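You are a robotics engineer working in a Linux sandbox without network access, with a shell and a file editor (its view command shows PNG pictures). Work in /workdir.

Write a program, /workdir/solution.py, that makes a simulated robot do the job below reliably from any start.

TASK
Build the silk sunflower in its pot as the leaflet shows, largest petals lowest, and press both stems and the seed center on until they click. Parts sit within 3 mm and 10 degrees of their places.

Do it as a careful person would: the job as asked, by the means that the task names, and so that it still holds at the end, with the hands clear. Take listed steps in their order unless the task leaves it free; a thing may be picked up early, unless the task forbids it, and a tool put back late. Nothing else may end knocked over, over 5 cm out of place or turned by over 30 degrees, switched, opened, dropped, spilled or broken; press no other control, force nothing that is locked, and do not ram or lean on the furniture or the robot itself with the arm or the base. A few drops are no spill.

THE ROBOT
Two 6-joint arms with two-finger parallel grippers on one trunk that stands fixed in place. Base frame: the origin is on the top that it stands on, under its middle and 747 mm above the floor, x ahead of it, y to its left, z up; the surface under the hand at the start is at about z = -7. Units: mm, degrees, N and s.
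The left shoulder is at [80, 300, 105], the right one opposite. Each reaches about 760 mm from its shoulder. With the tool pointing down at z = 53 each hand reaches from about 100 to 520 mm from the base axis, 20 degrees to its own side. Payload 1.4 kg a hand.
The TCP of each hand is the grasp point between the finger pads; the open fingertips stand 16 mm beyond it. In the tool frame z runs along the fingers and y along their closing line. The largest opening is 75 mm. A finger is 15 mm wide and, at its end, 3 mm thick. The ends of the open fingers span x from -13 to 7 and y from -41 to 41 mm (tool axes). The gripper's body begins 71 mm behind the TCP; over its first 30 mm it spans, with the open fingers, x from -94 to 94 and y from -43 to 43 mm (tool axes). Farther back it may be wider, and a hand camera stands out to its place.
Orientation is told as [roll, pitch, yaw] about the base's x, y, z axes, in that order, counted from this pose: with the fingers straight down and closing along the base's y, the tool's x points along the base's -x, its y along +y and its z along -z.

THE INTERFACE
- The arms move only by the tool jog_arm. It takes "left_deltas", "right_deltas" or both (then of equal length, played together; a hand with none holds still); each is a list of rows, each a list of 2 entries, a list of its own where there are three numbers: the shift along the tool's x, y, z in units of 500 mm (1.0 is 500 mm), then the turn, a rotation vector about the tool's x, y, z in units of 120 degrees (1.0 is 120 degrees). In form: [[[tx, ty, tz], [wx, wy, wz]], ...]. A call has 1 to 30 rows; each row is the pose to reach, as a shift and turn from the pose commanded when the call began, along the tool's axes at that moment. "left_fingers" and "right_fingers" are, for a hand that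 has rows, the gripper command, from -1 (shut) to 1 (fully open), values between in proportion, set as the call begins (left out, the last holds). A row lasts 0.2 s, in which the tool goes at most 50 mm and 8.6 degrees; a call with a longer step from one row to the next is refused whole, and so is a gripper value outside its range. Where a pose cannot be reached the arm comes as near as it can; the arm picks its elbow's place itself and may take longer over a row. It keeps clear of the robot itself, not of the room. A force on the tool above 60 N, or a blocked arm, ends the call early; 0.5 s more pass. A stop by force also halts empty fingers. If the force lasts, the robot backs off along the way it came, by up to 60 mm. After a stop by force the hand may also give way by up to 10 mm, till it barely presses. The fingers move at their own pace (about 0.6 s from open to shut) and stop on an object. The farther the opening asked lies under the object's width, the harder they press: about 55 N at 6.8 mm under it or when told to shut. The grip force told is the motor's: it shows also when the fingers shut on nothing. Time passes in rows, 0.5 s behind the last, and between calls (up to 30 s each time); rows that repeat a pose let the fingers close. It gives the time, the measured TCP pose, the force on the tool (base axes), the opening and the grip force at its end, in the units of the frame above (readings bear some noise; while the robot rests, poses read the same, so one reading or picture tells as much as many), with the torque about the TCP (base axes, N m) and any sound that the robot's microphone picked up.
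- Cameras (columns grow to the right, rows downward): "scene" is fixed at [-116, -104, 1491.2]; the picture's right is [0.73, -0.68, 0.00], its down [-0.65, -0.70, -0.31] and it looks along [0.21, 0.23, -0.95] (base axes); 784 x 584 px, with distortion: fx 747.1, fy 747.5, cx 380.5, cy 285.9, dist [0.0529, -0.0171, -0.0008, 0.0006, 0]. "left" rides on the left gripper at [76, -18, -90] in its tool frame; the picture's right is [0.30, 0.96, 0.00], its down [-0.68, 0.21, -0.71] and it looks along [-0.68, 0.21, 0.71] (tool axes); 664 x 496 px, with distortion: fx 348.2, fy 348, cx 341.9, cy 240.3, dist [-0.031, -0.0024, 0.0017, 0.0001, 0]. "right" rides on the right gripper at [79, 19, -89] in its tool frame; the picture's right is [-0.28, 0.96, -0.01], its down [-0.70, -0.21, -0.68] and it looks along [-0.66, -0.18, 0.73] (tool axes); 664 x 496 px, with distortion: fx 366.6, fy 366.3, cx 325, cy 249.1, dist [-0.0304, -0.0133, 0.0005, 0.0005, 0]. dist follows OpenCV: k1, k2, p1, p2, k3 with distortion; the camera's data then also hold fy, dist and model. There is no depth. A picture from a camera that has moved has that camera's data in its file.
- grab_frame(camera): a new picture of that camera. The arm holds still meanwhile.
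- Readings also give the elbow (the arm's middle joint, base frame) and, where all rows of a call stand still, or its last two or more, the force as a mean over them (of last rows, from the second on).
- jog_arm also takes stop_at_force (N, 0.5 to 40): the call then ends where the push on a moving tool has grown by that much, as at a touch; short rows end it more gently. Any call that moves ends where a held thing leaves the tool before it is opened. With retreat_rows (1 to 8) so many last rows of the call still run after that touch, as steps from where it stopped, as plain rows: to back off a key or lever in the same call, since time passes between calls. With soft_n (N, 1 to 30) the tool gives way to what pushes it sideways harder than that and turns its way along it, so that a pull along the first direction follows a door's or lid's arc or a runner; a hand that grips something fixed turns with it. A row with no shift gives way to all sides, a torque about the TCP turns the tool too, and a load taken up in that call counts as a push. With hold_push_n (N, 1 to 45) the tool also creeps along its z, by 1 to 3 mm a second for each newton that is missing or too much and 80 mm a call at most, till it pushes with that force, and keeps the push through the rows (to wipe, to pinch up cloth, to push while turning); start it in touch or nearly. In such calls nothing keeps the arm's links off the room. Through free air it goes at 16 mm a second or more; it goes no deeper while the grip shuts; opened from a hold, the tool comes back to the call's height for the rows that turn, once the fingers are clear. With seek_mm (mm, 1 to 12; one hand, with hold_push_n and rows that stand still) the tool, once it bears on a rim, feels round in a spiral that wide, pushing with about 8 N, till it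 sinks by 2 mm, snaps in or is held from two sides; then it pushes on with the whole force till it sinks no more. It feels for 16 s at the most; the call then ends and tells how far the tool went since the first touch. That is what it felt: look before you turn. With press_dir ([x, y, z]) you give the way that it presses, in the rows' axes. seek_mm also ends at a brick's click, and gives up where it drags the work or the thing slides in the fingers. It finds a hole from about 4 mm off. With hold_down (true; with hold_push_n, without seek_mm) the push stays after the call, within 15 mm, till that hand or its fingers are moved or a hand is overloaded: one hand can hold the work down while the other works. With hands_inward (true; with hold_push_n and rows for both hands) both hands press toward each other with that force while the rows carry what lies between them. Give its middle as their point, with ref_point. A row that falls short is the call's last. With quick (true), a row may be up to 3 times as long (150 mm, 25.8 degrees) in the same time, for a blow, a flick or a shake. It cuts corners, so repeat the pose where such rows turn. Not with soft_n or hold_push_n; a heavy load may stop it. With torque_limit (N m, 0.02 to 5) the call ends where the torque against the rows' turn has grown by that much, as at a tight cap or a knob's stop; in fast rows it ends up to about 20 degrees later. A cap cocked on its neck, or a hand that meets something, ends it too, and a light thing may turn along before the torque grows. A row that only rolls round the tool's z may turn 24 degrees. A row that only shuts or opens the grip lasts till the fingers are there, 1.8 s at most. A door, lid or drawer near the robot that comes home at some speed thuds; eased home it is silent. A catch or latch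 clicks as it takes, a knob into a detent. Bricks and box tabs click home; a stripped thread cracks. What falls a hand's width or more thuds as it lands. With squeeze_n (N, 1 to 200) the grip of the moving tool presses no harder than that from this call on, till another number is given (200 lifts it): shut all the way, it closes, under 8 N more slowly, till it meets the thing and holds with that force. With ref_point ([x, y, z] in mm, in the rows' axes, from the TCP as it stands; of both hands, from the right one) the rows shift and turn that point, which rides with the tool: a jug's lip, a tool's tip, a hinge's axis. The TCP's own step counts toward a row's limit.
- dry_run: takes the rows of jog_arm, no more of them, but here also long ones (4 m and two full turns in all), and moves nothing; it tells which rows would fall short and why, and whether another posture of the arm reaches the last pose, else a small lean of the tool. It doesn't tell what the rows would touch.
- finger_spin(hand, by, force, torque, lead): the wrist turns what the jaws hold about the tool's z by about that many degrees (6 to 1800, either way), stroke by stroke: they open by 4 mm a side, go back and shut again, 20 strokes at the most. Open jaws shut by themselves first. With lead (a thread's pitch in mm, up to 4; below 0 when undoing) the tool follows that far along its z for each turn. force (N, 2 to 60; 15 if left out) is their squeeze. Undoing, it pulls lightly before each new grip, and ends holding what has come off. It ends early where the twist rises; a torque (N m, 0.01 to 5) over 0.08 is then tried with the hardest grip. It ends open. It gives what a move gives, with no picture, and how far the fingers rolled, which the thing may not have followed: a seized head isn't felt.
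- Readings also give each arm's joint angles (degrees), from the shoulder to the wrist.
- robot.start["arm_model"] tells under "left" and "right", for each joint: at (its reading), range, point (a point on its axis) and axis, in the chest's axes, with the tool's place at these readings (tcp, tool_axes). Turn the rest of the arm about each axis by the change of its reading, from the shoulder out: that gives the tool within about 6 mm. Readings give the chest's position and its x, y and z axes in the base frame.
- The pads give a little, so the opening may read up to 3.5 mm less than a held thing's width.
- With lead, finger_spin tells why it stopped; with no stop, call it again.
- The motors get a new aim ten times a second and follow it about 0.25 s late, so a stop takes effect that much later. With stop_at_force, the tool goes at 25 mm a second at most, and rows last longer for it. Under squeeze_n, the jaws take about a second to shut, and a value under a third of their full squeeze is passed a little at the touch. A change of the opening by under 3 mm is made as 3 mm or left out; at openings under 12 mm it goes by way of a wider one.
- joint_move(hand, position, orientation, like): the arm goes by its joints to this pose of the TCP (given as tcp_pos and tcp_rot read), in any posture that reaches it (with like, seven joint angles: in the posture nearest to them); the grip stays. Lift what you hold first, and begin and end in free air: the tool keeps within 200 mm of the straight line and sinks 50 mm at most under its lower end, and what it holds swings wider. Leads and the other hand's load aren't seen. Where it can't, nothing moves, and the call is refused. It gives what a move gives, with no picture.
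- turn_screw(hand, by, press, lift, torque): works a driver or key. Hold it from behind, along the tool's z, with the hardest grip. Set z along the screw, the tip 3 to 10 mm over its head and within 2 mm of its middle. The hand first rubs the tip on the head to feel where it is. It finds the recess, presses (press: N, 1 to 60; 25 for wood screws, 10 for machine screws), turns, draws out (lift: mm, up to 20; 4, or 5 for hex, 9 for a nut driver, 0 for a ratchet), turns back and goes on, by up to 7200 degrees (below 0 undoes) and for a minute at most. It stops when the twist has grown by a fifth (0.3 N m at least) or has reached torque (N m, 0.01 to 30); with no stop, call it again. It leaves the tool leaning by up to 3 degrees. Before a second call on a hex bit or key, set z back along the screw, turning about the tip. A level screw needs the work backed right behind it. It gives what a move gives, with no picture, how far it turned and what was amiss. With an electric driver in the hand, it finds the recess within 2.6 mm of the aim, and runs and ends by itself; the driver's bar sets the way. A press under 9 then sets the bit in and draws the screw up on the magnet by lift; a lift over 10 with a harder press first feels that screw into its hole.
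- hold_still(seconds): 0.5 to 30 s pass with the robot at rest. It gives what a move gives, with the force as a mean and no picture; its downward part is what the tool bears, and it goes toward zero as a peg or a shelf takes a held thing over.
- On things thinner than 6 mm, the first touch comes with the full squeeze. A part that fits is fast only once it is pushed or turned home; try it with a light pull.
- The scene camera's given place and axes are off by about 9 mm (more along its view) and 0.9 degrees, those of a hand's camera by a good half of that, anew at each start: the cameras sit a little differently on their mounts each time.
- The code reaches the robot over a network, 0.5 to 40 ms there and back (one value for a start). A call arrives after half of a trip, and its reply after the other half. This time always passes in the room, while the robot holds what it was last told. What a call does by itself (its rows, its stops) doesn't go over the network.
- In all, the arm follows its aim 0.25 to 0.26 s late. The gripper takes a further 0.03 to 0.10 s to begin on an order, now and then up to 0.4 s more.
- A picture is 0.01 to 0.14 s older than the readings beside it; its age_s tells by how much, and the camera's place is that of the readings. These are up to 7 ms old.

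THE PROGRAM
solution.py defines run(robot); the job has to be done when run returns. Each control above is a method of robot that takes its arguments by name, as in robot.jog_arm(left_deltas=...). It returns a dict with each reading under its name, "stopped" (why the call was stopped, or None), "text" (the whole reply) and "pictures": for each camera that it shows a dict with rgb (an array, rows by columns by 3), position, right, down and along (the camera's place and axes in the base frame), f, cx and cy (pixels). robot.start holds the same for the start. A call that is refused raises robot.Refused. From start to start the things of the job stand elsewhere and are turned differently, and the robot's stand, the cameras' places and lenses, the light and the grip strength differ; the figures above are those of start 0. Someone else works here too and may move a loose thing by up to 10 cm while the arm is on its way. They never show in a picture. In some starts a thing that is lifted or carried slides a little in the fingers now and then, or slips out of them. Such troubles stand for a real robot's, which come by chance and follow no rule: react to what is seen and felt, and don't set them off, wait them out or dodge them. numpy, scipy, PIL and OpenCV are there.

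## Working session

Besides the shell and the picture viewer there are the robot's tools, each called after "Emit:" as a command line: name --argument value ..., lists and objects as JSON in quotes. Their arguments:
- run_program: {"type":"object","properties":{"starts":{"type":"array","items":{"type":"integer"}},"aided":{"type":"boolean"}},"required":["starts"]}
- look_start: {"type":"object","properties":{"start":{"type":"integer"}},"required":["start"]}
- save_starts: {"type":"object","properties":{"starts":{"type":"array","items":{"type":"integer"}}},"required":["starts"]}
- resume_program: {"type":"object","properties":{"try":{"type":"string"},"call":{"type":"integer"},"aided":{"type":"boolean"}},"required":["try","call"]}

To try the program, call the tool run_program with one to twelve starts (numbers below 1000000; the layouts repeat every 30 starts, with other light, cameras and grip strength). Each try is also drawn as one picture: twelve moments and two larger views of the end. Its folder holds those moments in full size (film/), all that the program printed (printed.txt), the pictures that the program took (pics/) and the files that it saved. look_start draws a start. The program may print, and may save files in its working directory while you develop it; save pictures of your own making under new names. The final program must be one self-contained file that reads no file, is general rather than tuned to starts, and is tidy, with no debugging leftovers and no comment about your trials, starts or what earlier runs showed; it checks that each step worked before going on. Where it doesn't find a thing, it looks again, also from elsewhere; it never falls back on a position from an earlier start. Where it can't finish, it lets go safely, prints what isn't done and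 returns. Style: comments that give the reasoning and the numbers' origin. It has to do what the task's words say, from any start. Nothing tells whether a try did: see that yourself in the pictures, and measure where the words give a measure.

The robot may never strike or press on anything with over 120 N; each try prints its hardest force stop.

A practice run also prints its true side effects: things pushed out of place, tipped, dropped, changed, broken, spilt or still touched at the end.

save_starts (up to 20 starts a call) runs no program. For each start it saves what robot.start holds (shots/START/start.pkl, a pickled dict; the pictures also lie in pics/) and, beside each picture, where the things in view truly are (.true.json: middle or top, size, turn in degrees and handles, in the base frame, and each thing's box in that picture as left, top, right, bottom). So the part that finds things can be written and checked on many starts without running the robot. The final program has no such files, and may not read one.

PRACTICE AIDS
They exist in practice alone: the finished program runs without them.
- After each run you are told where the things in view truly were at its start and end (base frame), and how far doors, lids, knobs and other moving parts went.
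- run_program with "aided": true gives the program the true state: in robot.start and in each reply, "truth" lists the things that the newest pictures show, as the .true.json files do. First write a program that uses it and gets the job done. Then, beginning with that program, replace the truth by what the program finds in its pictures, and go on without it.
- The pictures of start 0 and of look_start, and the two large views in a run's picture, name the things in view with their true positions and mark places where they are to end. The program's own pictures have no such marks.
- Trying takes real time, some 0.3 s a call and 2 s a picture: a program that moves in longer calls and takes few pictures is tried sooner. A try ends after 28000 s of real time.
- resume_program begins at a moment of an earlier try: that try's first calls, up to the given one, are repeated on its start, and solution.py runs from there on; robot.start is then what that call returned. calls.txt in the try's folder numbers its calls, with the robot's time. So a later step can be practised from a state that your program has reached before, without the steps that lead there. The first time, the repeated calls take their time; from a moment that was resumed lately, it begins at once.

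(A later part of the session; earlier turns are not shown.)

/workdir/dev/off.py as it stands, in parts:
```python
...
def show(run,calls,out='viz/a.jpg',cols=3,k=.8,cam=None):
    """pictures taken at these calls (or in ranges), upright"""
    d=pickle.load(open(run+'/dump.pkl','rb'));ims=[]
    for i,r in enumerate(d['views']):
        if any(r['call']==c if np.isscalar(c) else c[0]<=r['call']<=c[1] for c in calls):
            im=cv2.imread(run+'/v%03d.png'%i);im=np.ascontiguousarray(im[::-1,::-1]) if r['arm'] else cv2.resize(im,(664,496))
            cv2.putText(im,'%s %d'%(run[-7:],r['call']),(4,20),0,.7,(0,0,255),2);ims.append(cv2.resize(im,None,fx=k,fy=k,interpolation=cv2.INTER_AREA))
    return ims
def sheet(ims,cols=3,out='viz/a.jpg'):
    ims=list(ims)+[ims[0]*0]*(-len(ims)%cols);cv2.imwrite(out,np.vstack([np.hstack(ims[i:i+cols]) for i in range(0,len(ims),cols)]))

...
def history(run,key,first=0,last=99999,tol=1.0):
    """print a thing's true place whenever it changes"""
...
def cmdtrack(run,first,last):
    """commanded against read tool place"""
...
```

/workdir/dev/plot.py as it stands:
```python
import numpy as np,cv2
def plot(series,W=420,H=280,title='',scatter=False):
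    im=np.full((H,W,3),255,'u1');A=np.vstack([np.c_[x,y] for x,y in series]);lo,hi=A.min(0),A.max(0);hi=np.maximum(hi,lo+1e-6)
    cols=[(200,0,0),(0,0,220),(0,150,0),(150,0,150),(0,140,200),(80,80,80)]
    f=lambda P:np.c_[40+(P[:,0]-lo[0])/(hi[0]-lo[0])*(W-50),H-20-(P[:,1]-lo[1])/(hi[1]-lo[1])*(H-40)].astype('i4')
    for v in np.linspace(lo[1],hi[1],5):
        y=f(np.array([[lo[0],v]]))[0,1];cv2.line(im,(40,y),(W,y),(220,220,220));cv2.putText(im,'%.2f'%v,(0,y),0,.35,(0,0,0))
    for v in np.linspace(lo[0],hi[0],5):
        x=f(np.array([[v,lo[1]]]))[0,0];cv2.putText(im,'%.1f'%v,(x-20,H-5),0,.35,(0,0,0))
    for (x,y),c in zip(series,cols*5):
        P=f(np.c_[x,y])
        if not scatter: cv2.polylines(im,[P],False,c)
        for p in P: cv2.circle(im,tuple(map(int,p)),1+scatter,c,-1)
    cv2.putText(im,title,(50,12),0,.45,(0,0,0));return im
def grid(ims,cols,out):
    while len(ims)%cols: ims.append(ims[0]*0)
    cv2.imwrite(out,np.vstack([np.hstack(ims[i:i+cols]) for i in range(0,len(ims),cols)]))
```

View /workdir/runs/029_start24/film.png

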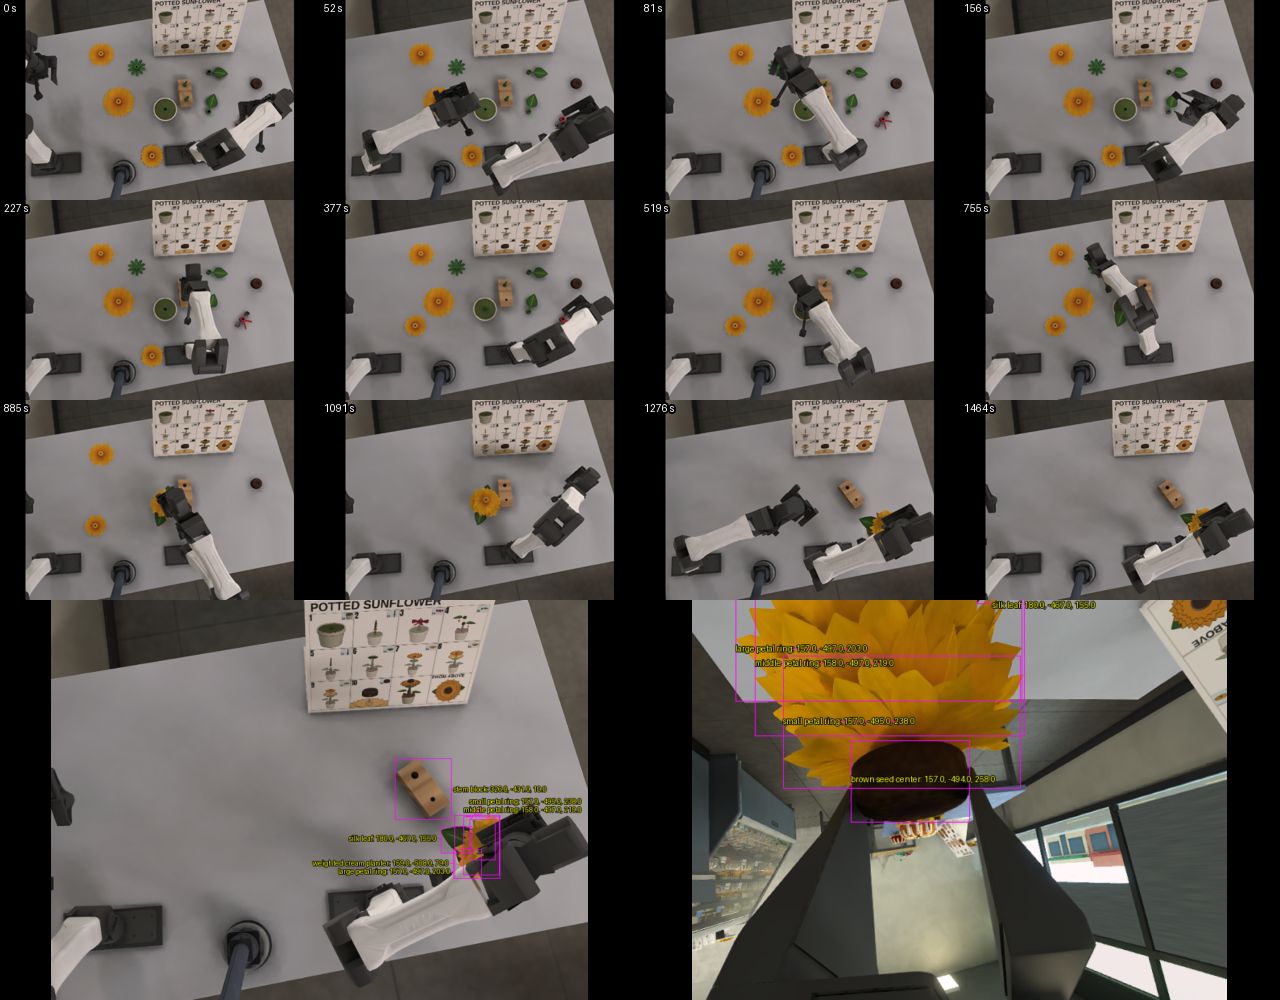

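```bash
cd /workdir && grep -v "fit#" runs/029_start24/notes.txt | sed -n '/^seed center/,$p' | head -50 | cut -c1-260; cat > /tmp/a.py <<'E'
exec(open('dev/off.py').read())
cmdtrack('029_start24',918,945)
E
python3 /tmp/a.py
```

```text
seed center right score 4.2 lean 45 yaw 310
@872
   entered (0, 0) [-0.9 -0.3 -4.7] 893
   down [1.5 0.4 0.9] [2.1 0.1 5.3] clicks 0 921
   press 4.0 [1.1 0.8 4.3] 0
   press 7.0 [2.4 1.7 7.7] 0
   press 10.0 [0.5 1.5 9.7] 0
   press 13.0 [ 0.3 -0.8 11.9] 0
   press 16.0 [ 2.3 -0.5 16.1] 0
   press 19.0 [-0.3  2.  18.2] 0
   press 22.0 [-0.2  0.5 20.4] 0
   press 25.0 [ 0.3  0.6 23.5] 0
   press 28.0 [ 1.   0.6 25.7] 0
   press 31.0 [ 0.9 -0.3 30.6] 0
   [932] ["right hand out of reach, approached as far as the arm can: row 3 (row 3: the arm would meet the robot's body; short by 4.0 mm and 1.0 degrees)"]
Trouble: the right arm fell short (out of reach) 932
@933
   [937] ['right hand out of reach, approached as far as the arm can: row 12 (row 12: joint 4 at its end (1 is at the shoulder); short by 6.0 mm and 5.0 degrees)', 'heard: snap']
Trouble: the right arm fell short (out of reach) 937
@938
Trouble: the upper stem is not where it was 942
@943
   [944] ['right hand out of reach, approached as far as the arm can: row 12 (row 12: joint 4 at its end (1 is at the shoulder); short by 9.0 mm and 2.0 degrees)']
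Trouble: the right arm fell short (out of reach) 944
@945
@952
Trouble: a move was refused (row 1 steps farther than a row can; nothing moved) 955
@956
Trouble: the upper stem is not where it was 960
@961
Trouble: the pot is not to be seen 968
@969
Trouble: the pot is not to be seen 975
@976
@980
Trouble: the upper stem is not where it was 989
@990
@993
Trouble: the upper stem is not where it was 1002
@1003
@1006
Trouble: a move was refused (row 1 steps farther than a row can; nothing moved) 1009
@1010
Trouble: the upper stem is not where it was 1016
@1017
@1020
   [1026] ['right hand out of reach, approached as far as the arm can: row 5 (row 5: the arm is stretched; short by 8.0 mm and 1.0 degrees)']
Trouble: the right arm fell short (out of reach) 1026
@1027
Giving up: the seed center cannot be put on.
918 1 dcmd [-0.5 -0.2 -0.7] cz 196.6 [ 273.5 -208.7  209.1] q [-37.  119.1  54.1] lag [0.1 1.3 1.5] F [1.  0.9 6. ]
919 1 dcmd [-0.5 -0.2 -0.7] cz 195.8 [ 273.7 -208.4  209.1] q [-37.2 119.3  53.8] lag [0.1 1.4 1.7] F [0.2 0.4 5.9]
920 1 dcmd [-0.7 -0.2 -0.7] cz 195.1 [ 273.4 -208.7  209.1] q [-37.3 119.4  53.8] lag [-0.   1.6  1.6] F [0.7 2.4 5.7]
921 1 dcmd [-0.5 -0.1 -0.7] cz 194.4 [ 273.3 -208.7  209. ] q [-37.6 119.7  53.5] lag [0.1 1.5 1.9] F [2.1 0.1 5.3]
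922 5 dcmd [-4.3 -0.5 -2.6] cz 191.8 [ 273.1 -209.2  208.7] q [-37.9 120.   53.4] lag [0.9 0.8 3.6] F [1.1 0.8 4.3]
923 5 dcmd [-10.6  -4.2 -12.4] cz 179.4 [ 273.1 -209.6  206.6] q [-37.6 120.   53.6] lag [0.8 1.9 6. ] F [2.4 1.7 7.7]
924 5 dcmd [-10.9  -4.3 -12.5] cz 166.9 [ 272.7 -209.9  205.3] q [-37.6 120.2  53.6] lag [1.6 2.6 8.7] F [0.5 1.5 9.7]
925 5 dcmd [-11.9  -4.4 -10.8] cz 156.0 [ 271.3 -210.5  203.8] q [-37.7 120.4  53.8] lag [ 2.2  3.4 11. ] F [ 0.3 -0.8 11.9]
926 5 dcmd [-13.1  -4.7  -9.6] cz 146.4 [ 271.6 -211.   202.8] q [-37.5 120.4  53.9] lag [ 2.5  4.3 13.7] F [ 2.3 -0.5 16.1]
927 5 dcmd [-12.   -4.7  -8.2] cz 138.2 [ 271.3 -212.5  200.5] q [-37.5 120.7  54. ] lag [ 3.   5.  16.1] F [-0.3  2.  18.2]
928 5 dcmd [-12.7  -5.4  -7.9] cz 130.3 [ 271.2 -212.3  200. ] q [-37.4 120.7  54. ] lag [ 3.5  6.  18.6] F [-0.2  0.5 20.4]
929 5 dcmd [-12.7  -4.2  -5.6] cz 124.8 [ 271.4 -213.3  199.5] q [-37.3 120.7  54.1] lag [ 3.9  6.9 21. ] F [ 0.3  0.6 23.5]
930 5 dcmd [-12.6  -4.9  -4.4] cz 120.4 [ 271.3 -213.6  199. ] q [-37.2 120.7  54.2] lag [ 4.4  7.7 23.5] F [ 1.   0.6 25.7]
931 5 dcmd [-12.7  -4.5  -3.3] cz 117.1 [ 271.3 -213.6  198.3] q [-37.2 120.7  54.2] lag [ 4.9  8.4 26. ] F [ 0.9 -0.3 30.6]
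932 5 dcmd [-12.8  -4.4  -2.6] cz 114.6 [ 271.3 -214.1  198. ] q [-37.1 120.7  54.3] lag [ 5.4  9.3 28.3] F [ 1.   0.1 32.3]
933 7 dcmd [0. 0. 0.] cz 114.6 [ 271.3 -214.1  198. ] q [-37.1 120.7  54.3] lag [ 5.4  9.3 28.3] F [ 1.22  0.5  31.26]
934 7 dcmd [29.6 10.1 32.7] cz 147.2 [ 272.  -212.1  203.7] q [-28.5 111.8  63. ] lag [ 4.8  6.6 23. ] F [-0.1  0.2 21.8]
935 5 dcmd [-0.2 15.3 -9.9] cz 137.4 [ 279.  -194.7  202.4] q [-24.5 110.1  62.7] lag [ 7.   8.6 23.2] F [-0.4 -0.7 29.1]
937 15 dcmd [ 20.4 -18.1  14.3] cz 156.9 [ 276.8 -195.7  203.8] q [-19.6 104.2  69.6] lag [ 5.2  7.  19.7] F [ 1.4 -0.3 28. ]
938 7 dcmd [0. 0. 0.] cz 156.9 [ 276.8 -195.8  203.8] q [-19.6 104.2  69.6] lag [ 5.2  7.  19.7] F [ 0.67  1.47 29.94]
939 9 dcmd [21.8 -3.7 36.9] cz 195.4 [ 260.8 -218.3  210.2] q [-22.7 103.8  72.9] lag [0.1 1.8 9.9] F [ 1.8  1.6 11. ]
941 21 dcmd [ 53.5 -37.6  -5.5] cz 191.8 [ 319.2 -264.2  209. ] q [-12.7  98.2  73.2] lag [-1.2  2.6  6.5] F [ 0.2  1.4 13.8]
943 7 dcmd [0. 0. 0.] cz 191.8 [ 319.1 -264.2  208.9] q [-12.7  98.3  73.2] lag [-1.2  2.6  6.5] F [ 0.81  1.72 14.92]
944 25 dcmd [-156.4 -188.6  175. ] cz 353.7 [ 246.7 -405.7  235.1] q [-11.   88.2  89.1] lag [-10.  -17.9   6.5] F [ 2.7  0.2 -7. ]
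945 7 dcmd [0. 0. 0.] cz 353.7 [ 246.8 -405.6  235.1] q [-11.   88.2  89.1] lag [-10.  -17.9   6.5] F [ 0.59  0.6  -9.59]
```

```bash
cd /workdir && grep -v "fit#" runs/029_start20/notes.txt | sed -n '/^leaf/,$p' | cut -c1-200 | head -150
```

```text
leaf right score 5.6 lean 30 yaw 484
@354
   entered (0, 0) [-0.3 -0.9 -4.6] 384
   entered (0, 0) [ 0.4 -0.6 -4.6] 391
   down [0.7 1.5 0.1] [-0.6 -1.6  2.2] clicks 0 414
@418
leaf: 1.3 mm high, 41 degrees askew, leans 7 424
The leaf is turned by 41 degrees.
   down [0.6 1.7 0.5] [1.9 4.8 4. ] clicks 0 459
@462
leaf: 2.0 mm high, 48 degrees askew, leans 8 466
The leaf is turned by 48 degrees.
   down [0.3 0.4 0.2] [0.7 1.5 3.9] clicks 0 504
@507
leaf: 1.8 mm high, 4 degrees askew, leans 7 511
The leaf is on.
@511
leaf right score 2.1 lean 45 yaw 144
@530
   entered (0, 0) [ 0.1 -0.4 -5.6] 549
   entered (0, 0) [ 0.4 -0.4 -6.4] 556
   down [0.4 1.7 0.8] [3.  4.9 6.1] clicks 0 580
@584
leaf: 1.4 mm high, 3 degrees askew, leans 7 590
The leaf is on.
@590
upper stem right score 6.2 lean 40 yaw 50
@624
   entered (0, 0) [-0.1 -0.2 -4.6] 653
   down [0.3 0.7 0.2] [-1.5 -3.  -1.1] clicks 0 664
   press 4.0 [-0.2 -1.4  2.7] 0
   press 7.0 [-0.6 -0.3  7. ] 0
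   [667] ['heard: snap']
   press 10.0 [-0.9 -4.1  8.1] 1
@670
upper stem: 0.0 mm high, 0 degrees askew, leans 0 674
The upper stem is on.
@674
calyx left score 6.2 lean 40 yaw 10
@700
   entered (0, 0) [-0.  -0.2 -4.9] 724
   down [-0.2 -0.2 -0.7] [0.1 0.1 1.2] clicks 0 740
@744
calyx: -2.0 mm high, 0 degrees askew, leans 2 748
The calyx is on.
@748
large petal ring left score 5.1 lean 40 yaw 300
@767
Trouble: no place to look from 770
@771
Trouble: no place to look from 771
@772
Trouble: no place to look from 772
@773
   [783] ['stopped in row 1 (left hand): the force on the tool passed its limit at 65 N (the readings are from after the stop); the commanded pose is now the measured one']
Trouble: the left arm fell short (stopped in row 1 (left hand): the force on the tool passed its limit at 65 N (the readings are from after the stop); the commanded pose is now the measured one) 783
@784
Trouble: no place to look from 788
@789
Trouble: no place to look from 791
@792
Trouble: no place to look from 792
@793
@822
large petal ring left score 0.6 lean 40 yaw 300
@844
Trouble: no place to look from 844
@845
Trouble: no place to look from 848
@849
Trouble: no place to look from 849
@850
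@863
large petal ring left score 1.9 lean 40 yaw 301
@885
Trouble: no place to look from 885
@886
   blocked (0, 0) [ 1.9 -1.6  1. ] 919
   blocked (1.5, 0) [ 2.9 -2.6  1.2] 944
   blocked (-1.5, 0) [ 0.2 -0.4  0.3] 968
   blocked (0, 1.5) [2.7 0.1 0.7] 998
   blocked (0, -1.5) [ 0.3 -2.1 -0.5] 1023
   blocked (3, 0) [ 3.5 -2.9 -0.3] 1053
   blocked (-3, 0) [-1.1  0.8 -2.9] 1076
   blocked (2, 2) [ 4.  -0.6 -1.7] 1104
   blocked (-2, -2) [-3.2 -0.4  4.4] 1117
   blocked (2, -2) [ 1.2 -3.8 -2.9] 1143
   entered (-2, 2) [-1.6  2.2 -4.8] 1172
   [1175] ["left hand out of reach, approached as far as the arm can: row 1 (row 1: the arm would meet the robot's body; short by 4.0 mm and 0.0 degrees)"]
Trouble: the left arm fell short (out of reach) 1175
@1176
Trouble: no place to look from 1176
@1177
Trouble: a pose is out of the left arm's reach 1177
@1178
Giving up: the large petal ring cannot be put on.
Not done: the large petal ring is not on; the middle petal ring is not on; the small petal ring is not on; the seed center is not on.
```

```bash
cd /workdir && cat > /tmp/a.py <<'E'
exec(open('dev/off.py').read())
cmdtrack('029_start20',764,790)
history('runs/029_start20','large',740,900)
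history('runs/029_start20','planter',0,1200)
sheet(show('runs/029_start20',[(760,800),(885,920)])[:9])
E
python3 /tmp/a.py; grep -n "fit#" runs/029_start20/notes.txt | awk -F'[][]' '$2>=748 && $2<=925' | cut -c1-150 | head -70
```

```text
764 1 dcmd [ 0.2  0.5 -0.8] cz 14.0 [217.5 348.2  15.4] q [-17.1 146.9  57.7] lag [ 0.4  0.4 -0.9] F [-0.4  0.6  2. ]
765 7 dcmd [0. 0. 0.] cz 14.0 [217.3 348.   14.9] q [-16.8 146.9  57.8] lag [ 0.1  0.4 -0.9] F [ 0.16 -0.61  1.46]
766 8 dcmd [-2.2  1.5 55.5] cz 69.5 [215.4 345.8  65.4] q [-21.4 137.7  72.3] lag [-0.4 -0.8  0.2] F [-0.3  0.1 -1.7]
768 30 dcmd [-113.3 -239.9  177.8] cz 247.7 [104.9 106.1 251.1] q [-52.2 122.7  58.5] lag [-0.2  0.4  0.4] F [-0.3  0.3  0.8]
769 24 dcmd [-53.6  29.5 -61.2] cz 186.9 [ 46.8 135.7 190.7] q [-37.7 117.1  78.2] lag [ 0.2  0.7 -0. ] F [ 1.5 -0.3  0.7]
771 7 dcmd [0. 0. 0.] cz 186.9 [ 46.8 135.7 190.7] q [-37.7 117.1  78.2] lag [ 0.2  0.7 -0. ] F [1.36 0.16 0.7 ]
772 7 dcmd [0. 0. 0.] cz 186.9 [ 46.8 135.7 190.7] q [-37.7 117.1  78.2] lag [ 0.2  0.7 -0. ] F [1.16 0.01 0.51]
773 7 dcmd [0. 0. 0.] cz 186.9 [ 46.8 135.7 190.7] q [-37.7 117.1  78.2] lag [ 0.2  0.7 -0. ] F [ 1.46 -0.16  0.63]
774 30 dcmd [246.2 204.9   7. ] cz 194.0 [293.9 341.3 195. ] q [-30.5 116.2  67.5] lag [ 0.1  0.5 -0.8] F [1.3 1.5 3.2]
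775 9 dcmd [ -80.     5.2 -124.7] cz 69.4 [217.8 352.   69.6] q [-22.  136.8  72.3] lag [-0.1  0.3  0.5] F [1.4 0.5 0.7]
776 7 dcmd [ -0.5  -0.1 -42.1] cz 27.3 [216.7 348.9  42.3] q [-20.1 142.5  65.7] lag [ 1.5  2.6 -4. ] F [-4.8  1.4 16. ]
777 1 dcmd [-0.4 -1.1 -6.2] cz 21.1 [216.5 348.4  41.6] q [-19.9 142.6  65.7] lag [ 1.8  3.7 -5.8] F [-5.4  5.7 23.1]
778 1 dcmd [-0.2 -0.7 -5.9] cz 15.2 [215.3 347.3  40.2] q [-19.9 143.   65.6] lag [ 2.3  4.5 -7.5] F [-7.7  8.7 29.3]
779 1 dcmd [ 0.7  0.2 -5.4] cz 9.8 [215.1 347.2  39.7] q [-19.8 143.1  65.5] lag [ 3.1  5.1 -9.1] F [-12.5   5.6  32. ]
780 1 dcmd [ 0.7  0.3 -5.2] cz 4.6 [214.9 347.   39.2] q [-19.8 143.3  65.4] lag [  4.1   5.7 -10.7] F [-11.6   7.9  39. ]
781 1 dcmd [ 0.9  0.5 -5. ] cz -0.5 [215.6 346.9  38.7] q [-19.5 143.3  65.1] lag [  4.8   6.3 -12.1] F [-15.3   5.5  42.6]
782 1 dcmd [ 0.3  0.6 -4.9] cz -5.3 [215.7 346.9  38.4] q [-19.4 143.3  65.1] lag [  5.7   6.8 -13.6] F [-18.5   6.2  49.8]
783 1 dcmd [ 0.2  0.7 -4.8] cz -10.1 [212.7 341.8  43.8] q [-19.5 142.6  67.7] lag [  6.9   8.1 -17.7] F [-0.8  0.6  2.2]
784 7 dcmd [0. 0. 0.] cz -10.1 [216.2 345.5  43.2] q [-19.5 142.6  66.4] lag [  6.9   8.1 -16.4] F [-0.54 -0.09  2.44]
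785 5 dcmd [ 3.8  1.4 25. ] cz 14.9 [218.7 347.   59.3] q [-20.8 139.5  70.1] lag [  3.8   7.5 -13.6] F [-1.8 -0.7 -2. ]
786 30 dcmd [ -82.4 -252.2  206.2] cz 227.0 [143.6  97.5 280.8] q [-34.7 101.5  65.6] lag [-4.  13.8 -7.2] F [2.2 0.6 0.9]
787 9 dcmd [-88.2  44.8 -88.5] cz 143.7 [ 52.6 140.2 190.1] q [-35.9 115.5  80.5] lag [-2.  11.3 -7.8] F [1.4 0.4 0.9]
789 7 dcmd [0. 0. 0.] cz 143.7 [ 52.6 140.2 190.1] q [-35.9 115.5  80.5] lag [-2.  11.3 -7.8] F [ 1.45 -0.46  1.04]
790 7 dcmd [-33.6   4.9  -6.2] cz 137.5 [ 22.7 144.  177.8] q [-32.1 115.6  82.2] lag [-1.8  9.9 -7.5] F [ 1.8  0.  -2.3]
740 large petal ri [222.0, 338.0, -2.0] [148.0, 141.0, 18.0] -102.0 [-9.0, 6.0]
766 large petal ri [220.0, 335.0, 28.0] [148.0, 141.0, 18.0] -101.0 [-1.0, 56.0]
768 large petal ri [122.0, 96.0, 208.0] [148.0, 141.0, 18.0] -161.0 [162.0, 254.0]
769 large petal ri [55.0, 135.0, 147.0] [148.0, 141.0, 18.0] -85.0 [118.0, 177.0]
774 large petal ri [305.0, 337.0, 154.0] [148.0, 141.0, 18.0] -98.0 [116.0, 192.0]
775 large petal ri [224.0, 342.0, 31.0] [148.0, 141.0, 18.0] -95.0 [3.0, 60.0]
776 large petal ri [223.0, 341.0, 10.0] [148.0, 141.0, 18.0] -94.0 [-16.0, 36.0]
783 large petal ri [219.0, 332.0, 10.0] [148.0, 141.0, 18.0] -92.0 [-16.0, 37.0]
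784 large petal ri [223.0, 335.0, 10.0] [148.0, 141.0, 18.0] -92.0 [-17.0, 36.0]
785 large petal ri [226.0, 344.0, 23.0] [148.0, 141.0, 18.0] -93.0 [-6.0, 52.0]
786 large petal ri [152.0, 90.0, 233.0] [148.0, 141.0, 18.0] -103.0 [203.0, 264.0]
787 large petal ri [59.0, 140.0, 142.0] [148.0, 141.0, 18.0] -84.0 [110.0, 173.0]
790 large petal ri [29.0, 145.0, 128.0] [148.0, 141.0, 18.0] -88.0 [95.0, 161.0]
794 large petal ri [262.0, 96.0, 264.0] [148.0, 141.0, 18.0] -118.0 [224.0, 304.0]
795 large petal ri [227.0, 345.0, 24.0] [148.0, 141.0, 18.0] -97.0 [-6.0, 54.0]
796 large petal ri [239.0, 344.0, 11.0] [148.0, 141.0, 18.0] -95.0 [-16.0, 39.0]
798 large petal ri [234.0, 345.0, 11.0] [148.0, 141.0, 18.0] -95.0 [-16.0, 37.0]
799 large petal ri [209.0, 328.0, 12.0] [148.0, 141.0, 18.0] -96.0 [-15.0, 40.0]
800 large petal ri [213.0, 328.0, 11.0] [148.0, 141.0, 18.0] -96.0 [-15.0, 37.0]
802 large petal ri [219.0, 334.0, 3.0] [148.0, 141.0, 18.0] -96.0 [-14.0, 20.0]
803 large petal ri [224.0, 338.0, 1.0] [148.0, 141.0, 18.0] -97.0 [-9.0, 12.0]
804 large petal ri [222.0, 337.0, 1.0] [148.0, 141.0, 18.0] -97.0 [-9.0, 12.0]
807 large petal ri [223.0, 338.0, 3.0] [148.0, 141.0, 18.0] -97.0 [-10.0, 15.0]
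842 large petal ri [219.0, 335.0, 0.0] [148.0, 141.0, 18.0] -96.0 [-9.0, 9.0]
843 large petal ri [222.0, 334.0, 27.0] [148.0, 141.0, 18.0] -96.0 [-2.0, 57.0]
846 large petal ri [160.0, 87.0, 276.0] [148.0, 141.0, 18.0] -140.0 [227.0, 325.0]
847 large petal ri [77.0, 125.0, 152.0] [148.0, 141.0, 18.0] -80.0 [122.0, 182.0]
851 large petal ri [305.0, 346.0, 223.0] [148.0, 141.0, 18.0] -89.0 [178.0, 268.0]
852 large petal ri [223.0, 341.0, 27.0] [148.0, 141.0, 18.0] -96.0 [-2.0, 57.0]
853 large petal ri [222.0, 335.0, 3.0] [148.0, 141.0, 18.0] -96.0 [-11.0, 17.0]
856 large petal ri [221.0, 335.0, 1.0] [148.0, 141.0, 18.0] -95.0 [-9.0, 11.0]
858 large petal ri [220.0, 333.0, 0.0] [148.0, 141.0, 18.0] -95.0 [-9.0, 8.0]
884 large petal ri [219.0, 334.0, 30.0] [148.0, 141.0, 18.0] -95.0 [3.0, 56.0]
887 large petal ri [299.0, 234.0, 280.0] [148.0, 141.0, 18.0] -75.0 [242.0, 317.0]
888 large petal ri [40.0, 150.0, 143.0] [148.0, 141.0, 18.0] -83.0 [114.0, 173.0]
890 large petal ri [45.0, 152.0, 144.0] [148.0, 141.0, 18.0] -88.0 [115.0, 173.0]
892 large petal ri [190.0, 204.0, 235.0] [148.0, 141.0, 18.0] -75.0 [207.0, 262.0]
895 large petal ri [188.0, 206.0, 228.0] [148.0, 141.0, 18.0] -75.0 [200.0, 255.0]
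896 large petal ri [186.0, 207.0, 223.0] [148.0, 141.0, 18.0] -75.0 [195.0, 250.0]
897 large petal ri [187.0, 206.0, 219.0] [148.0, 141.0, 18.0] -75.0 [191.0, 246.0]
898 large petal ri [189.0, 205.0, 215.0] [148.0, 141.0, 18.0] -75.0 [187.0, 242.0]
899 large petal ri [188.0, 206.0, 210.0] [148.0, 141.0, 18.0] -75.0 [183.0, 238.0]
900 large petal ri [188.0, 205.0, 206.0] [148.0, 141.0, 18.0] -75.0 [178.0, 233.0]
0 weighted cream [184.0, 193.0, 27.0] [102.0, 102.0, 68.0] -13.0 [-7.0, 61.0]
440 weighted cream [184.0, 196.0, 27.0] [102.0, 102.0, 68.0] -13.0 [-7.0, 61.0]
444 weighted cream [185.0, 198.0, 27.0] [102.0, 102.0, 68.0] -13.0 [-7.0, 61.0]
455 weighted cream [185.0, 197.0, 27.0] [102.0, 102.0, 68.0] -15.0 [-7.0, 61.0]
489 weighted cream [186.0, 200.0, 27.0] [102.0, 102.0, 68.0] -14.0 [-7.0, 61.0]
734 weighted cream [184.0, 200.0, 27.0] [102.0, 102.0, 68.0] -14.0 [-7.0, 61.0]
939 weighted cream [186.0, 198.0, 27.0] [102.0, 102.0, 68.0] -14.0 [-7.0, 61.0]
962 weighted cream [188.0, 197.0, 27.0] [102.0, 102.0, 68.0] -14.0 [-7.0, 61.0]
992 weighted cream [189.0, 195.0, 27.0] [102.0, 102.0, 68.0] -13.0 [-7.0, 61.0]
1017 weighted cream [191.0, 194.0, 27.0] [102.0, 102.0, 68.0] -13.0 [-7.0, 61.0]
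1053 weighted cream [192.0, 192.0, 27.0] [102.0, 102.0, 68.0] -13.0 [-7.0, 61.0]
1074 weighted cream [194.0, 192.0, 27.0] [102.0, 102.0, 68.0] -13.0 [-7.0, 61.0]
1102 weighted cream [195.0, 190.0, 27.0] [102.0, 102.0, 68.0] -13.0 [-7.0, 61.0]
1174 weighted cream [197.0, 189.0, 27.0] [102.0, 102.0, 68.0] -13.0 [-7.0, 61.0]
258:      fit#147 [748] shares [0.98 0.87] moved [ 1.02 -0.38 -0.24] turn [-0.1  0.  -0. ] scale 1.014
259:      fit#148 [748] shares [0.64 0.64] moved [-0.57  0.35 -2.01] turn [-1.8  1.4  0. ] scale 1.014
260:      fit#149 [748] shares [0.38 0.2 ] moved [-0.07 -0.11  0.19] turn [-0.3 -1.4 -0. ] scale 1.014
261:      fit#150 [748] shares [0.27 0.24] moved [ 0.11 -0.1  -0.59] turn [-2.5 -3.9  0. ] scale 1.014
265:      fit#151 [750] shares [0.98] moved [-0.33  2.56 -0.02] turn [0.2 0.6 0. ] scale 1.014
266:      fit#152 [753] shares [0.97 0.99] moved [ 0.18  0.52 -0.35] turn [ 0.3  0.4 -0. ] scale 1.014
268:      fit#153 [755] shares [0.94] moved [-0.5  -0.46  0.08] turn [-0.  0. -0.] scale 1.014
269:      fit#154 [767] shares [0.99] moved [0.21 0.16 0.02] turn [-0. -0.  0.] scale 1.014
270:      fit#155 [767] shares [0.99] moved [0.2  0.16 0.02] turn [-0.1 -0.  -0. ] scale 1.014
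272:      fit#156 [770] shares [0.96] moved [0.32 0.24 1.5 ] turn [0.3 0.3 0. ] scale 1.014
282:      fit#157 [788] shares [0.94] moved [-0.4   1.16 -0.11] turn [-0.1  0.8 -0. ] scale 1.014
285:      fit#158 [791] shares [0.97] moved [ 0.86 -0.05  0.56] turn [0.2 0.8 0. ] scale 1.014
291:      fit#159 [824] shares [0.91] moved [ -0.52   0.21 -10.13] turn [-0.3 -3.4  0. ] scale 1.014
292:      fit#160 [824] shares [0.32] moved [ -1.36   1.51 -10.34] turn [1.7 5.9 0. ] scale 1.014
293:      fit#161 [824] shares [0.33] moved [ -1.55   1.75 -10.26] turn [ 5.3 -0.9 -0. ] scale 1.014
294:      fit#162 [824] shares [0.91] moved [ -0.52   0.21 -10.13] turn [ 14.4 -13.5  -0. ] scale 1.014
295:      fit#163 [824] shares [0.91] moved [ -0.54   0.23 -10.09] turn [14.5  7.5 -0. ] scale 1.014
296:      fit#164 [824] shares [0.9] moved [ -0.52   0.22 -10.11] turn [-5.6 14.1 -0. ] scale 1.014
297:      fit#165 [826] shares [0.9  0.85] moved [-0.22 -0.58 -0.15] turn [ 0.3  0.2 -0. ] scale 1.014
298:      fit#166 [826] shares [0.9  0.85] moved [-0.22 -0.58 -0.15] turn [-17.7  -2.7   0. ] scale 1.014
299:      fit#167 [826] shares [0.9  0.83] moved [-0.22 -0.58 -0.16] turn [ -5.4 -19.8   0. ] scale 1.014
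300:      fit#168 [826] shares [0.9  0.84] moved [-0.22 -0.59 -0.15] turn [ 14.6 -13.4  -0. ] scale 1.014
301:      fit#169 [826] shares [0.9  0.85] moved [-0.22 -0.59 -0.15] turn [14.8  7.7 -0. ] scale 1.014
302:      fit#170 [826] shares [0.9  0.85] moved [-0.22 -0.58 -0.14] turn [-5.2 14.4 -0. ] scale 1.014
303:      fit#171 [828] shares [0.87] moved [-0.36 -0.38  0.28] turn [0.6 0.4 0. ] scale 1.014
304:      fit#172 [828] shares [0.87] moved [-0.37 -0.38  0.3 ] turn [-17.1  -2.2   0. ] scale 1.014
305:      fit#173 [828] shares [0.87] moved [-0.37 -0.37  0.28] turn [ -4.9 -19.3   0. ] scale 1.014
306:      fit#174 [828] shares [0.87] moved [-0.36 -0.38  0.26] turn [ 15.1 -13.   -0. ] scale 1.014
307:      fit#175 [828] shares [0.87] moved [-0.36 -0.38  0.26] turn [15.4  7.9  0. ] scale 1.014
308:      fit#176 [828] shares [0.87] moved [-0.37 -0.38  0.29] turn [-4.5 14.7  0. ] scale 1.014
309:      fit#177 [830] shares [0.88 0.91] moved [ 0.54 -0.06  0.11] turn [-0.5 -0.6 -0. ] scale 1.014
310:      fit#178 [830] shares [0.88 0.9 ] moved [ 0.54 -0.06  0.11] turn [-17.6  -2.8   0. ] scale 1.014
311:      fit#179 [830] shares [0.88 0.91] moved [ 0.54 -0.06  0.1 ] turn [ -5.3 -19.9   0. ] scale 1.014
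312:      fit#180 [830] shares [0.87 0.91] moved [ 0.54 -0.06  0.1 ] turn [ 14.8 -13.5   0. ] scale 1.014
313:      fit#181 [830] shares [0.88 0.91] moved [ 0.54 -0.07  0.11] turn [15.   7.5 -0. ] scale 1.014
314:      fit#182 [830] shares [0.88 0.9 ] moved [ 0.54 -0.06  0.12] turn [-5.  14.2 -0. ] scale 1.014
316:      fit#183 [832] shares [0.9] moved [-0.92 -0.54 -0.02] turn [-0.  0. -0.] scale 1.014
317:      fit#184 [844] shares [0.92] moved [0.34 0.2  0.42] turn [-0.3 -0.  -0. ] scale 1.017
318:      fit#185 [844] shares [0.93] moved [0.4  0.31 0.52] turn [-1.2 -0.7  0. ] scale 1.015
322:      fit#186 [848] shares [0.91] moved [ 0.43  0.25 -0.3 ] turn [-0.2 -0.   0. ] scale 1.014
328:      fit#187 [865] shares [0.99] moved [  1.29  -2.52 -12.55] turn [-1.9  1.5 -0. ] scale 1.014
329:      fit#188 [865] shares [0.99] moved [  1.3   -2.52 -12.57] turn [-19.4  -1.3   0. ] scale 1.014
330:      fit#189 [865] shares [1.] moved [  1.31  -2.53 -12.6 ] turn [ -7.3 -18.3   0. ] scale 1.014
331:      fit#190 [865] shares [1.] moved [  1.3   -2.52 -12.55] turn [ 12.8 -12.   -0. ] scale 1.014
332:      fit#191 [865] shares [0.99] moved [  1.28  -2.5  -12.51] turn [13.  9. -0.] scale 1.014
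333:      fit#192 [865] shares [1.] moved [  1.28  -2.51 -12.52] turn [-7.  15.7 -0. ] scale 1.014
334:      fit#193 [867] shares [1.   0.87] moved [-0.2  -0.61 -0.39] turn [ 0.2 -0.  -0. ] scale 1.014
335:      fit#194 [867] shares [1.   0.87] moved [-0.2  -0.61 -0.39] turn [-19.3  -1.1  -0. ] scale 1.014
336:      fit#195 [867] shares [1.   0.88] moved [-0.19 -0.6  -0.4 ] turn [ -7.1 -18.2  -0. ] scale 1.014
337:      fit#196 [867] shares [1.   0.87] moved [-0.2  -0.6  -0.39] turn [ 13. -12.  -0.] scale 1.014
338:      fit#197 [867] shares [1.   0.86] moved [-0.2  -0.61 -0.38] turn [13.2  9.1  0. ] scale 1.014
339:      fit#198 [867] shares [1.   0.87] moved [-0.2  -0.61 -0.39] turn [-6.7 15.8  0. ] scale 1.014
340:      fit#199 [869] shares [0.83] moved [-0.29  0.44 -0.11] turn [-1.6  0.9  0. ] scale 1.014
341:      fit#200 [869] shares [0.88] moved [-0.44  0.12 -0.13] turn [-18.6  -0.8   0. ] scale 1.014
342:      fit#201 [869] shares [0.84] moved [-0.3   0.5  -0.18] turn [ -8.6 -17.   -0. ] scale 1.014
343:      fit#202 [869] shares [0.84] moved [-0.3   0.43 -0.11] turn [ 11.3 -11.1  -0. ] scale 1.014
344:      fit#203 [869] shares [0.87] moved [-0.3   0.39 -0.06] turn [11.5  9.6  0. ] scale 1.014
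345:      fit#204 [869] shares [0.86] moved [-0.45  0.13 -0.17] turn [-6.  15.9  0. ] scale 1.014
346:      fit#205 [871] shares [0.87 0.94] moved [0.29 0.06 0.02] turn [-0.6 -0.3  0. ] scale 1.014
347:      fit#206 [871] shares [0.87 0.94] moved [0.28 0.07 0.02] turn [-19.1  -1.2   0. ] scale 1.014
348:      fit#207 [871] shares [0.86 0.96] moved [0.22 0.27 0.11] turn [ -7.7 -18.1   0. ] scale 1.014
349:      fit#208 [871] shares [0.9  0.94] moved [0.21 0.32 0.17] turn [ 12.1 -11.8  -0. ] scale 1.014
350:      fit#209 [871] shares [0.9  0.96] moved [0.2  0.32 0.18] turn [12.3  9.2  0. ] scale 1.014
351:      fit#210 [871] shares [0.87 0.94] moved [0.29 0.06 0.02] turn [-6.5 15.7 -0. ] scale 1.014
353:      fit#211 [873] shares [0.97] moved [-0.36 -0.6   0.18] turn [ 0.1  0.  -0. ] scale 1.014
354:      fit#212 [885] shares [0.96] moved [0.4  0.19 0.48] turn [ 0. -0. -0.] scale 1.014
355:      fit#213 [885] shares [0.96] moved [0.39 0.18 0.47] turn [ 0.1 -0.1 -0. ] scale 1.014
359:      fit#214 [889] shares [0.98] moved [ 1.06 -0.32 -0.29] turn [-0.1  0.7 -0. ] scale 1.014
360:      fit#215 [891] shares [0.97 0.92] moved [-0.04 -0.1  -0.09] turn [0.1 0.8 0. ] scale 1.014
361:      fit#216 [893] shares [0.97] moved [-0.01 -0.   -0.02] turn [ 0.  -0.1 -0. ] scale 1.014
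```

View /workdir/viz/a.jpg

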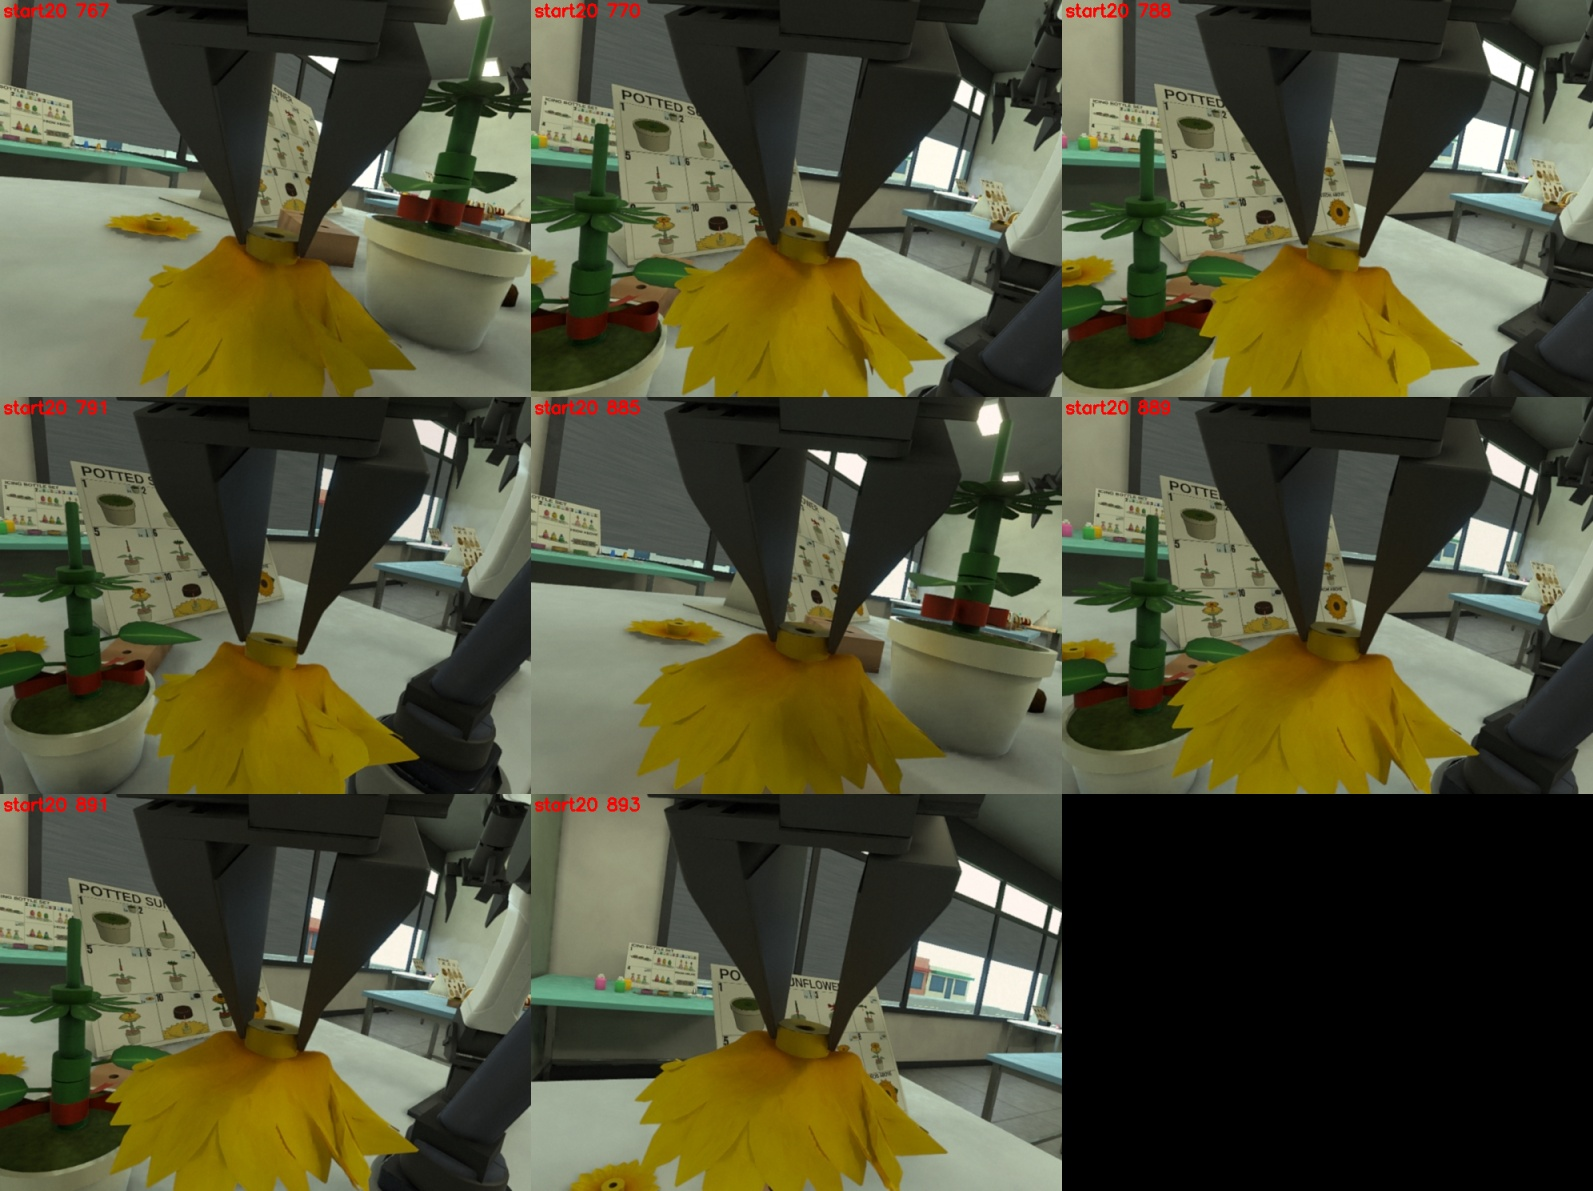

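```bash
cd /workdir && cat > /tmp/a.py <<'E'
exec(open('dev/off.py').read())
history('runs/029_start20','silk leaf',405,512,tol=3)
print()
history('runs/029_start24','planter',0,930,tol=3)
history('runs/029_start3','planter',0,1300,tol=3)
history('runs/029_start5','planter',0,1300,tol=3)
E
python3 /tmp/a.py | cut -c1-90; grep -h -c "entered" runs/02[89]_*/notes.txt | paste -sd+ | bc; grep -A1 "blocked (" runs/02[589]_*/notes.txt | grep -v "fit#" | grep -v "^--" | cut -c1-100 | grep -v 029_start20 | head -40; grep -h "entered" runs/02[89]_*/notes.txt | grep -v "(0, 0)"
```

```text
405 silk leaf [128.0, -36.0, 1.0] [104.0, 55.0, 15.0] -76.0 [-7.0, 8.0]
405 silk leaf [187.0, 233.0, 89.0] [104.0, 55.0, 15.0] 85.0 [80.0, 98.0]
438 silk leaf [190.0, 234.0, 89.0] [104.0, 55.0, 15.0] 80.0 [79.0, 99.0]
439 silk leaf [128.0, -36.0, 1.0] [104.0, 55.0, 15.0] -76.0 [-7.0, 8.0]
440 silk leaf [195.0, 235.0, 89.0] [104.0, 55.0, 15.0] 74.0 [80.0, 99.0]
441 silk leaf [199.0, 234.0, 90.0] [104.0, 55.0, 15.0] 68.0 [81.0, 98.0]
442 silk leaf [128.0, -36.0, 1.0] [104.0, 55.0, 15.0] -76.0 [-7.0, 8.0]
442 silk leaf [204.0, 232.0, 91.0] [104.0, 55.0, 15.0] 61.0 [81.0, 101.0]
443 silk leaf [209.0, 230.0, 92.0] [104.0, 55.0, 15.0] 54.0 [82.0, 102.0]
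444 silk leaf [128.0, -36.0, 1.0] [104.0, 55.0, 15.0] -76.0 [-7.0, 8.0]
444 silk leaf [213.0, 228.0, 93.0] [104.0, 55.0, 15.0] 47.0 [81.0, 105.0]
445 silk leaf [216.0, 225.0, 94.0] [104.0, 55.0, 15.0] 41.0 [81.0, 107.0]
446 silk leaf [128.0, -36.0, 1.0] [104.0, 55.0, 15.0] -76.0 [-7.0, 8.0]
461 silk leaf [216.0, 222.0, 87.0] [104.0, 55.0, 15.0] 39.0 [73.0, 100.0]
484 silk leaf [215.0, 226.0, 88.0] [104.0, 55.0, 15.0] 45.0 [77.0, 99.0]
485 silk leaf [128.0, -36.0, 1.0] [104.0, 55.0, 15.0] -76.0 [-7.0, 8.0]
485 silk leaf [211.0, 230.0, 88.0] [104.0, 55.0, 15.0] 52.0 [78.0, 98.0]
486 silk leaf [207.0, 234.0, 89.0] [104.0, 55.0, 15.0] 59.0 [80.0, 98.0]
487 silk leaf [128.0, -36.0, 1.0] [104.0, 55.0, 15.0] -76.0 [-7.0, 8.0]
487 silk leaf [203.0, 237.0, 90.0] [104.0, 55.0, 15.0] 66.0 [82.0, 98.0]
488 silk leaf [197.0, 238.0, 90.0] [104.0, 55.0, 15.0] 73.0 [82.0, 99.0]
489 silk leaf [128.0, -36.0, 1.0] [104.0, 55.0, 15.0] -76.0 [-7.0, 8.0]
489 silk leaf [193.0, 240.0, 91.0] [104.0, 55.0, 15.0] 79.0 [82.0, 100.0]
490 silk leaf [188.0, 240.0, 93.0] [104.0, 55.0, 15.0] 87.0 [82.0, 104.0]
491 silk leaf [128.0, -36.0, 1.0] [104.0, 55.0, 15.0] -76.0 [-7.0, 8.0]
506 silk leaf [187.0, 237.0, 87.0] [104.0, 55.0, 15.0] 87.0 [74.0, 100.0]

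0 weighted cream [263.0, -206.0, 26.0] [104.0, 104.0, 69.0] 26.0 [-8.0, 61.0]
523 weighted cream [267.0, -203.0, 26.0] [104.0, 104.0, 69.0] 25.0 [-8.0, 61.0]
696 weighted cream [271.0, -203.0, 26.0] [104.0, 104.0, 69.0] 25.0 [-8.0, 61.0]
838 weighted cream [275.0, -203.0, 26.0] [104.0, 104.0, 69.0] 25.0 [-8.0, 61.0]
0 weighted cream [201.0, -193.0, 26.0] [98.0, 98.0, 66.0] -14.0 [-7.0, 59.0]
713 weighted cream [200.0, -197.0, 26.0] [98.0, 98.0, 66.0] -14.0 [-7.0, 59.0]
987 weighted cream [204.0, -199.0, 26.0] [98.0, 98.0, 66.0] -14.0 [-7.0, 59.0]
1060 weighted cream [208.0, -195.0, 26.0] [98.0, 98.0, 66.0] -14.0 [-7.0, 59.0]
1089 weighted cream [212.0, -193.0, 26.0] [98.0, 98.0, 66.0] -14.0 [-7.0, 59.0]
1184 weighted cream [216.0, -192.0, 26.0] [98.0, 98.0, 66.0] -14.0 [-7.0, 59.0]
0 weighted cream [288.0, 319.0, 33.0] [99.0, 99.0, 66.0] 45.0 [0.0, 66.0]
270 weighted cream [292.0, 319.0, 33.0] [99.0, 99.0, 66.0] 45.0 [0.0, 66.0]
634 weighted cream [297.0, 319.0, 33.0] [99.0, 99.0, 66.0] 45.0 [0.0, 66.0]
711 weighted cream [301.0, 320.0, 33.0] [99.0, 99.0, 66.0] 46.0 [0.0, 66.0]
769 weighted cream [305.0, 321.0, 33.0] [99.0, 99.0, 66.0] 46.0 [0.0, 66.0]
runs/025_start11/notes.txt:   blocked (0, 0) [-0.1 -0.2 -1.5] 617
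runs/025_start24/notes.txt:   blocked (0, 0) [2.1 0.8 0.2] 565
runs/025_start24/notes.txt:   [815] ['stops so far: 1', "stopped in row 9 (right hand): the arm was 
runs/025_start24/notes.txt:Trouble: the right arm fell short (stopped in row 9 (right hand): the arm
runs/025_start24/notes.txt-@815
runs/025_start24/notes.txt:   [821] ["right hand out of reach, approached as far as the arm can: row
runs/025_start24/notes.txt:Trouble: the right arm fell short (stopped in row 11 (right hand): the ar
runs/025_start24/notes.txt-@821
runs/025_start24/notes.txt:   [865] ["right hand out of reach, approached as far as the arm can: row
runs/025_start24/notes.txt:Trouble: the right arm fell short (stopped in row 8 (right hand): the arm
runs/025_start24/notes.txt-@865
runs/028_start7/notes.txt:   blocked (0, 0) [ 0.4 -0.5  5.1] 391
runs/028_start7/notes.txt:   blocked (1.5, 0) [1.1 1.3 2.6] 401
runs/028_start7/notes.txt:   blocked (-1.5, 0) [0.8 0.7 2. ] 405
runs/028_start7/notes.txt:   blocked (0, 1.5) [ 0.2 -0.8 -3.8] 408
runs/028_start7/notes.txt:   blocked (0, -1.5) [0.2 1.1 1.3] 411
runs/028_start7/notes.txt:   blocked (3, 0) [-0.2 -0.2 -6. ] 414
runs/028_start7/notes.txt:   blocked (-3, 0) [ -0.2  -0.8 -16. ] 416
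runs/028_start7/notes.txt:   blocked (2, 2) [-2.8 -2.8 -0.2] 423
runs/028_start7/notes.txt:   blocked (-2, -2) [-0.8 -4.7  1. ] 440
runs/028_start7/notes.txt:   blocked (2, -2) [ -0.7  -4.9 -10.6] 442
runs/028_start7/notes.txt:   blocked (-2, 2) [ -0.3  -4.3 -15.7] 444
runs/028_start7/notes.txt:   blocked (4.5, 0) [ -0.6  -3.  -10.6] 447
runs/028_start7/notes.txt:   blocked (-4.5, 0) [-0.3 -2.5 -9.1] 450
runs/028_start7/notes.txt:   blocked (0, 3) [ -0.8  -4.  -18.8] 452
runs/028_start7/notes.txt:   blocked (0, -3) [  0.5  -1.2 -13. ] 455
runs/028_start7/notes.txt:   blocked (0, 0) [-0.6  0.1  2.4] 478
runs/028_start7/notes.txt:   blocked (1.5, 0) [0.1 1.7 1.9] 481
runs/028_start7/notes.txt:   blocked (-1.5, 0) [-1.  -1.2  2.3] 488
runs/028_start7/notes.txt:   blocked (0, 1.5) [-0.6  0.7  5.9] 498
runs/029_start3/notes.txt:   blocked (0, 0) [1.6 0.9 1.6] 953
runs/029_start3/notes.txt:   blocked (1.5, 0) [3.  1.8 2.6] 987
runs/029_start3/notes.txt:   blocked (-1.5, 0) [-0.2 -0.3  2.8] 1016
runs/029_start3/notes.txt:   blocked (0, 1.5) [0.4 2.5 3.8] 1044
runs/029_start3/notes.txt:   blocked (0, -1.5) [ 1.8 -1.   3.6] 1064
runs/029_start3/notes.txt:   blocked (3, 0) [3.1 2.7 5.3] 1079
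runs/029_start3/notes.txt:   blocked (0, 0) [1.5 0.7 0.4] 1121
runs/029_start3/notes.txt:   blocked (1.5, 0) [2.1 1.2 0.8] 1150
   entered (0, -1.5) [ 0.5 -3.1 -4.4] 517
   entered (-2, 2) [-1.6  2.2 -4.8] 1172
   entered (-1.5, 0) [-1.2 -0.7 -6. ] 1175bash: bc: command not found
```

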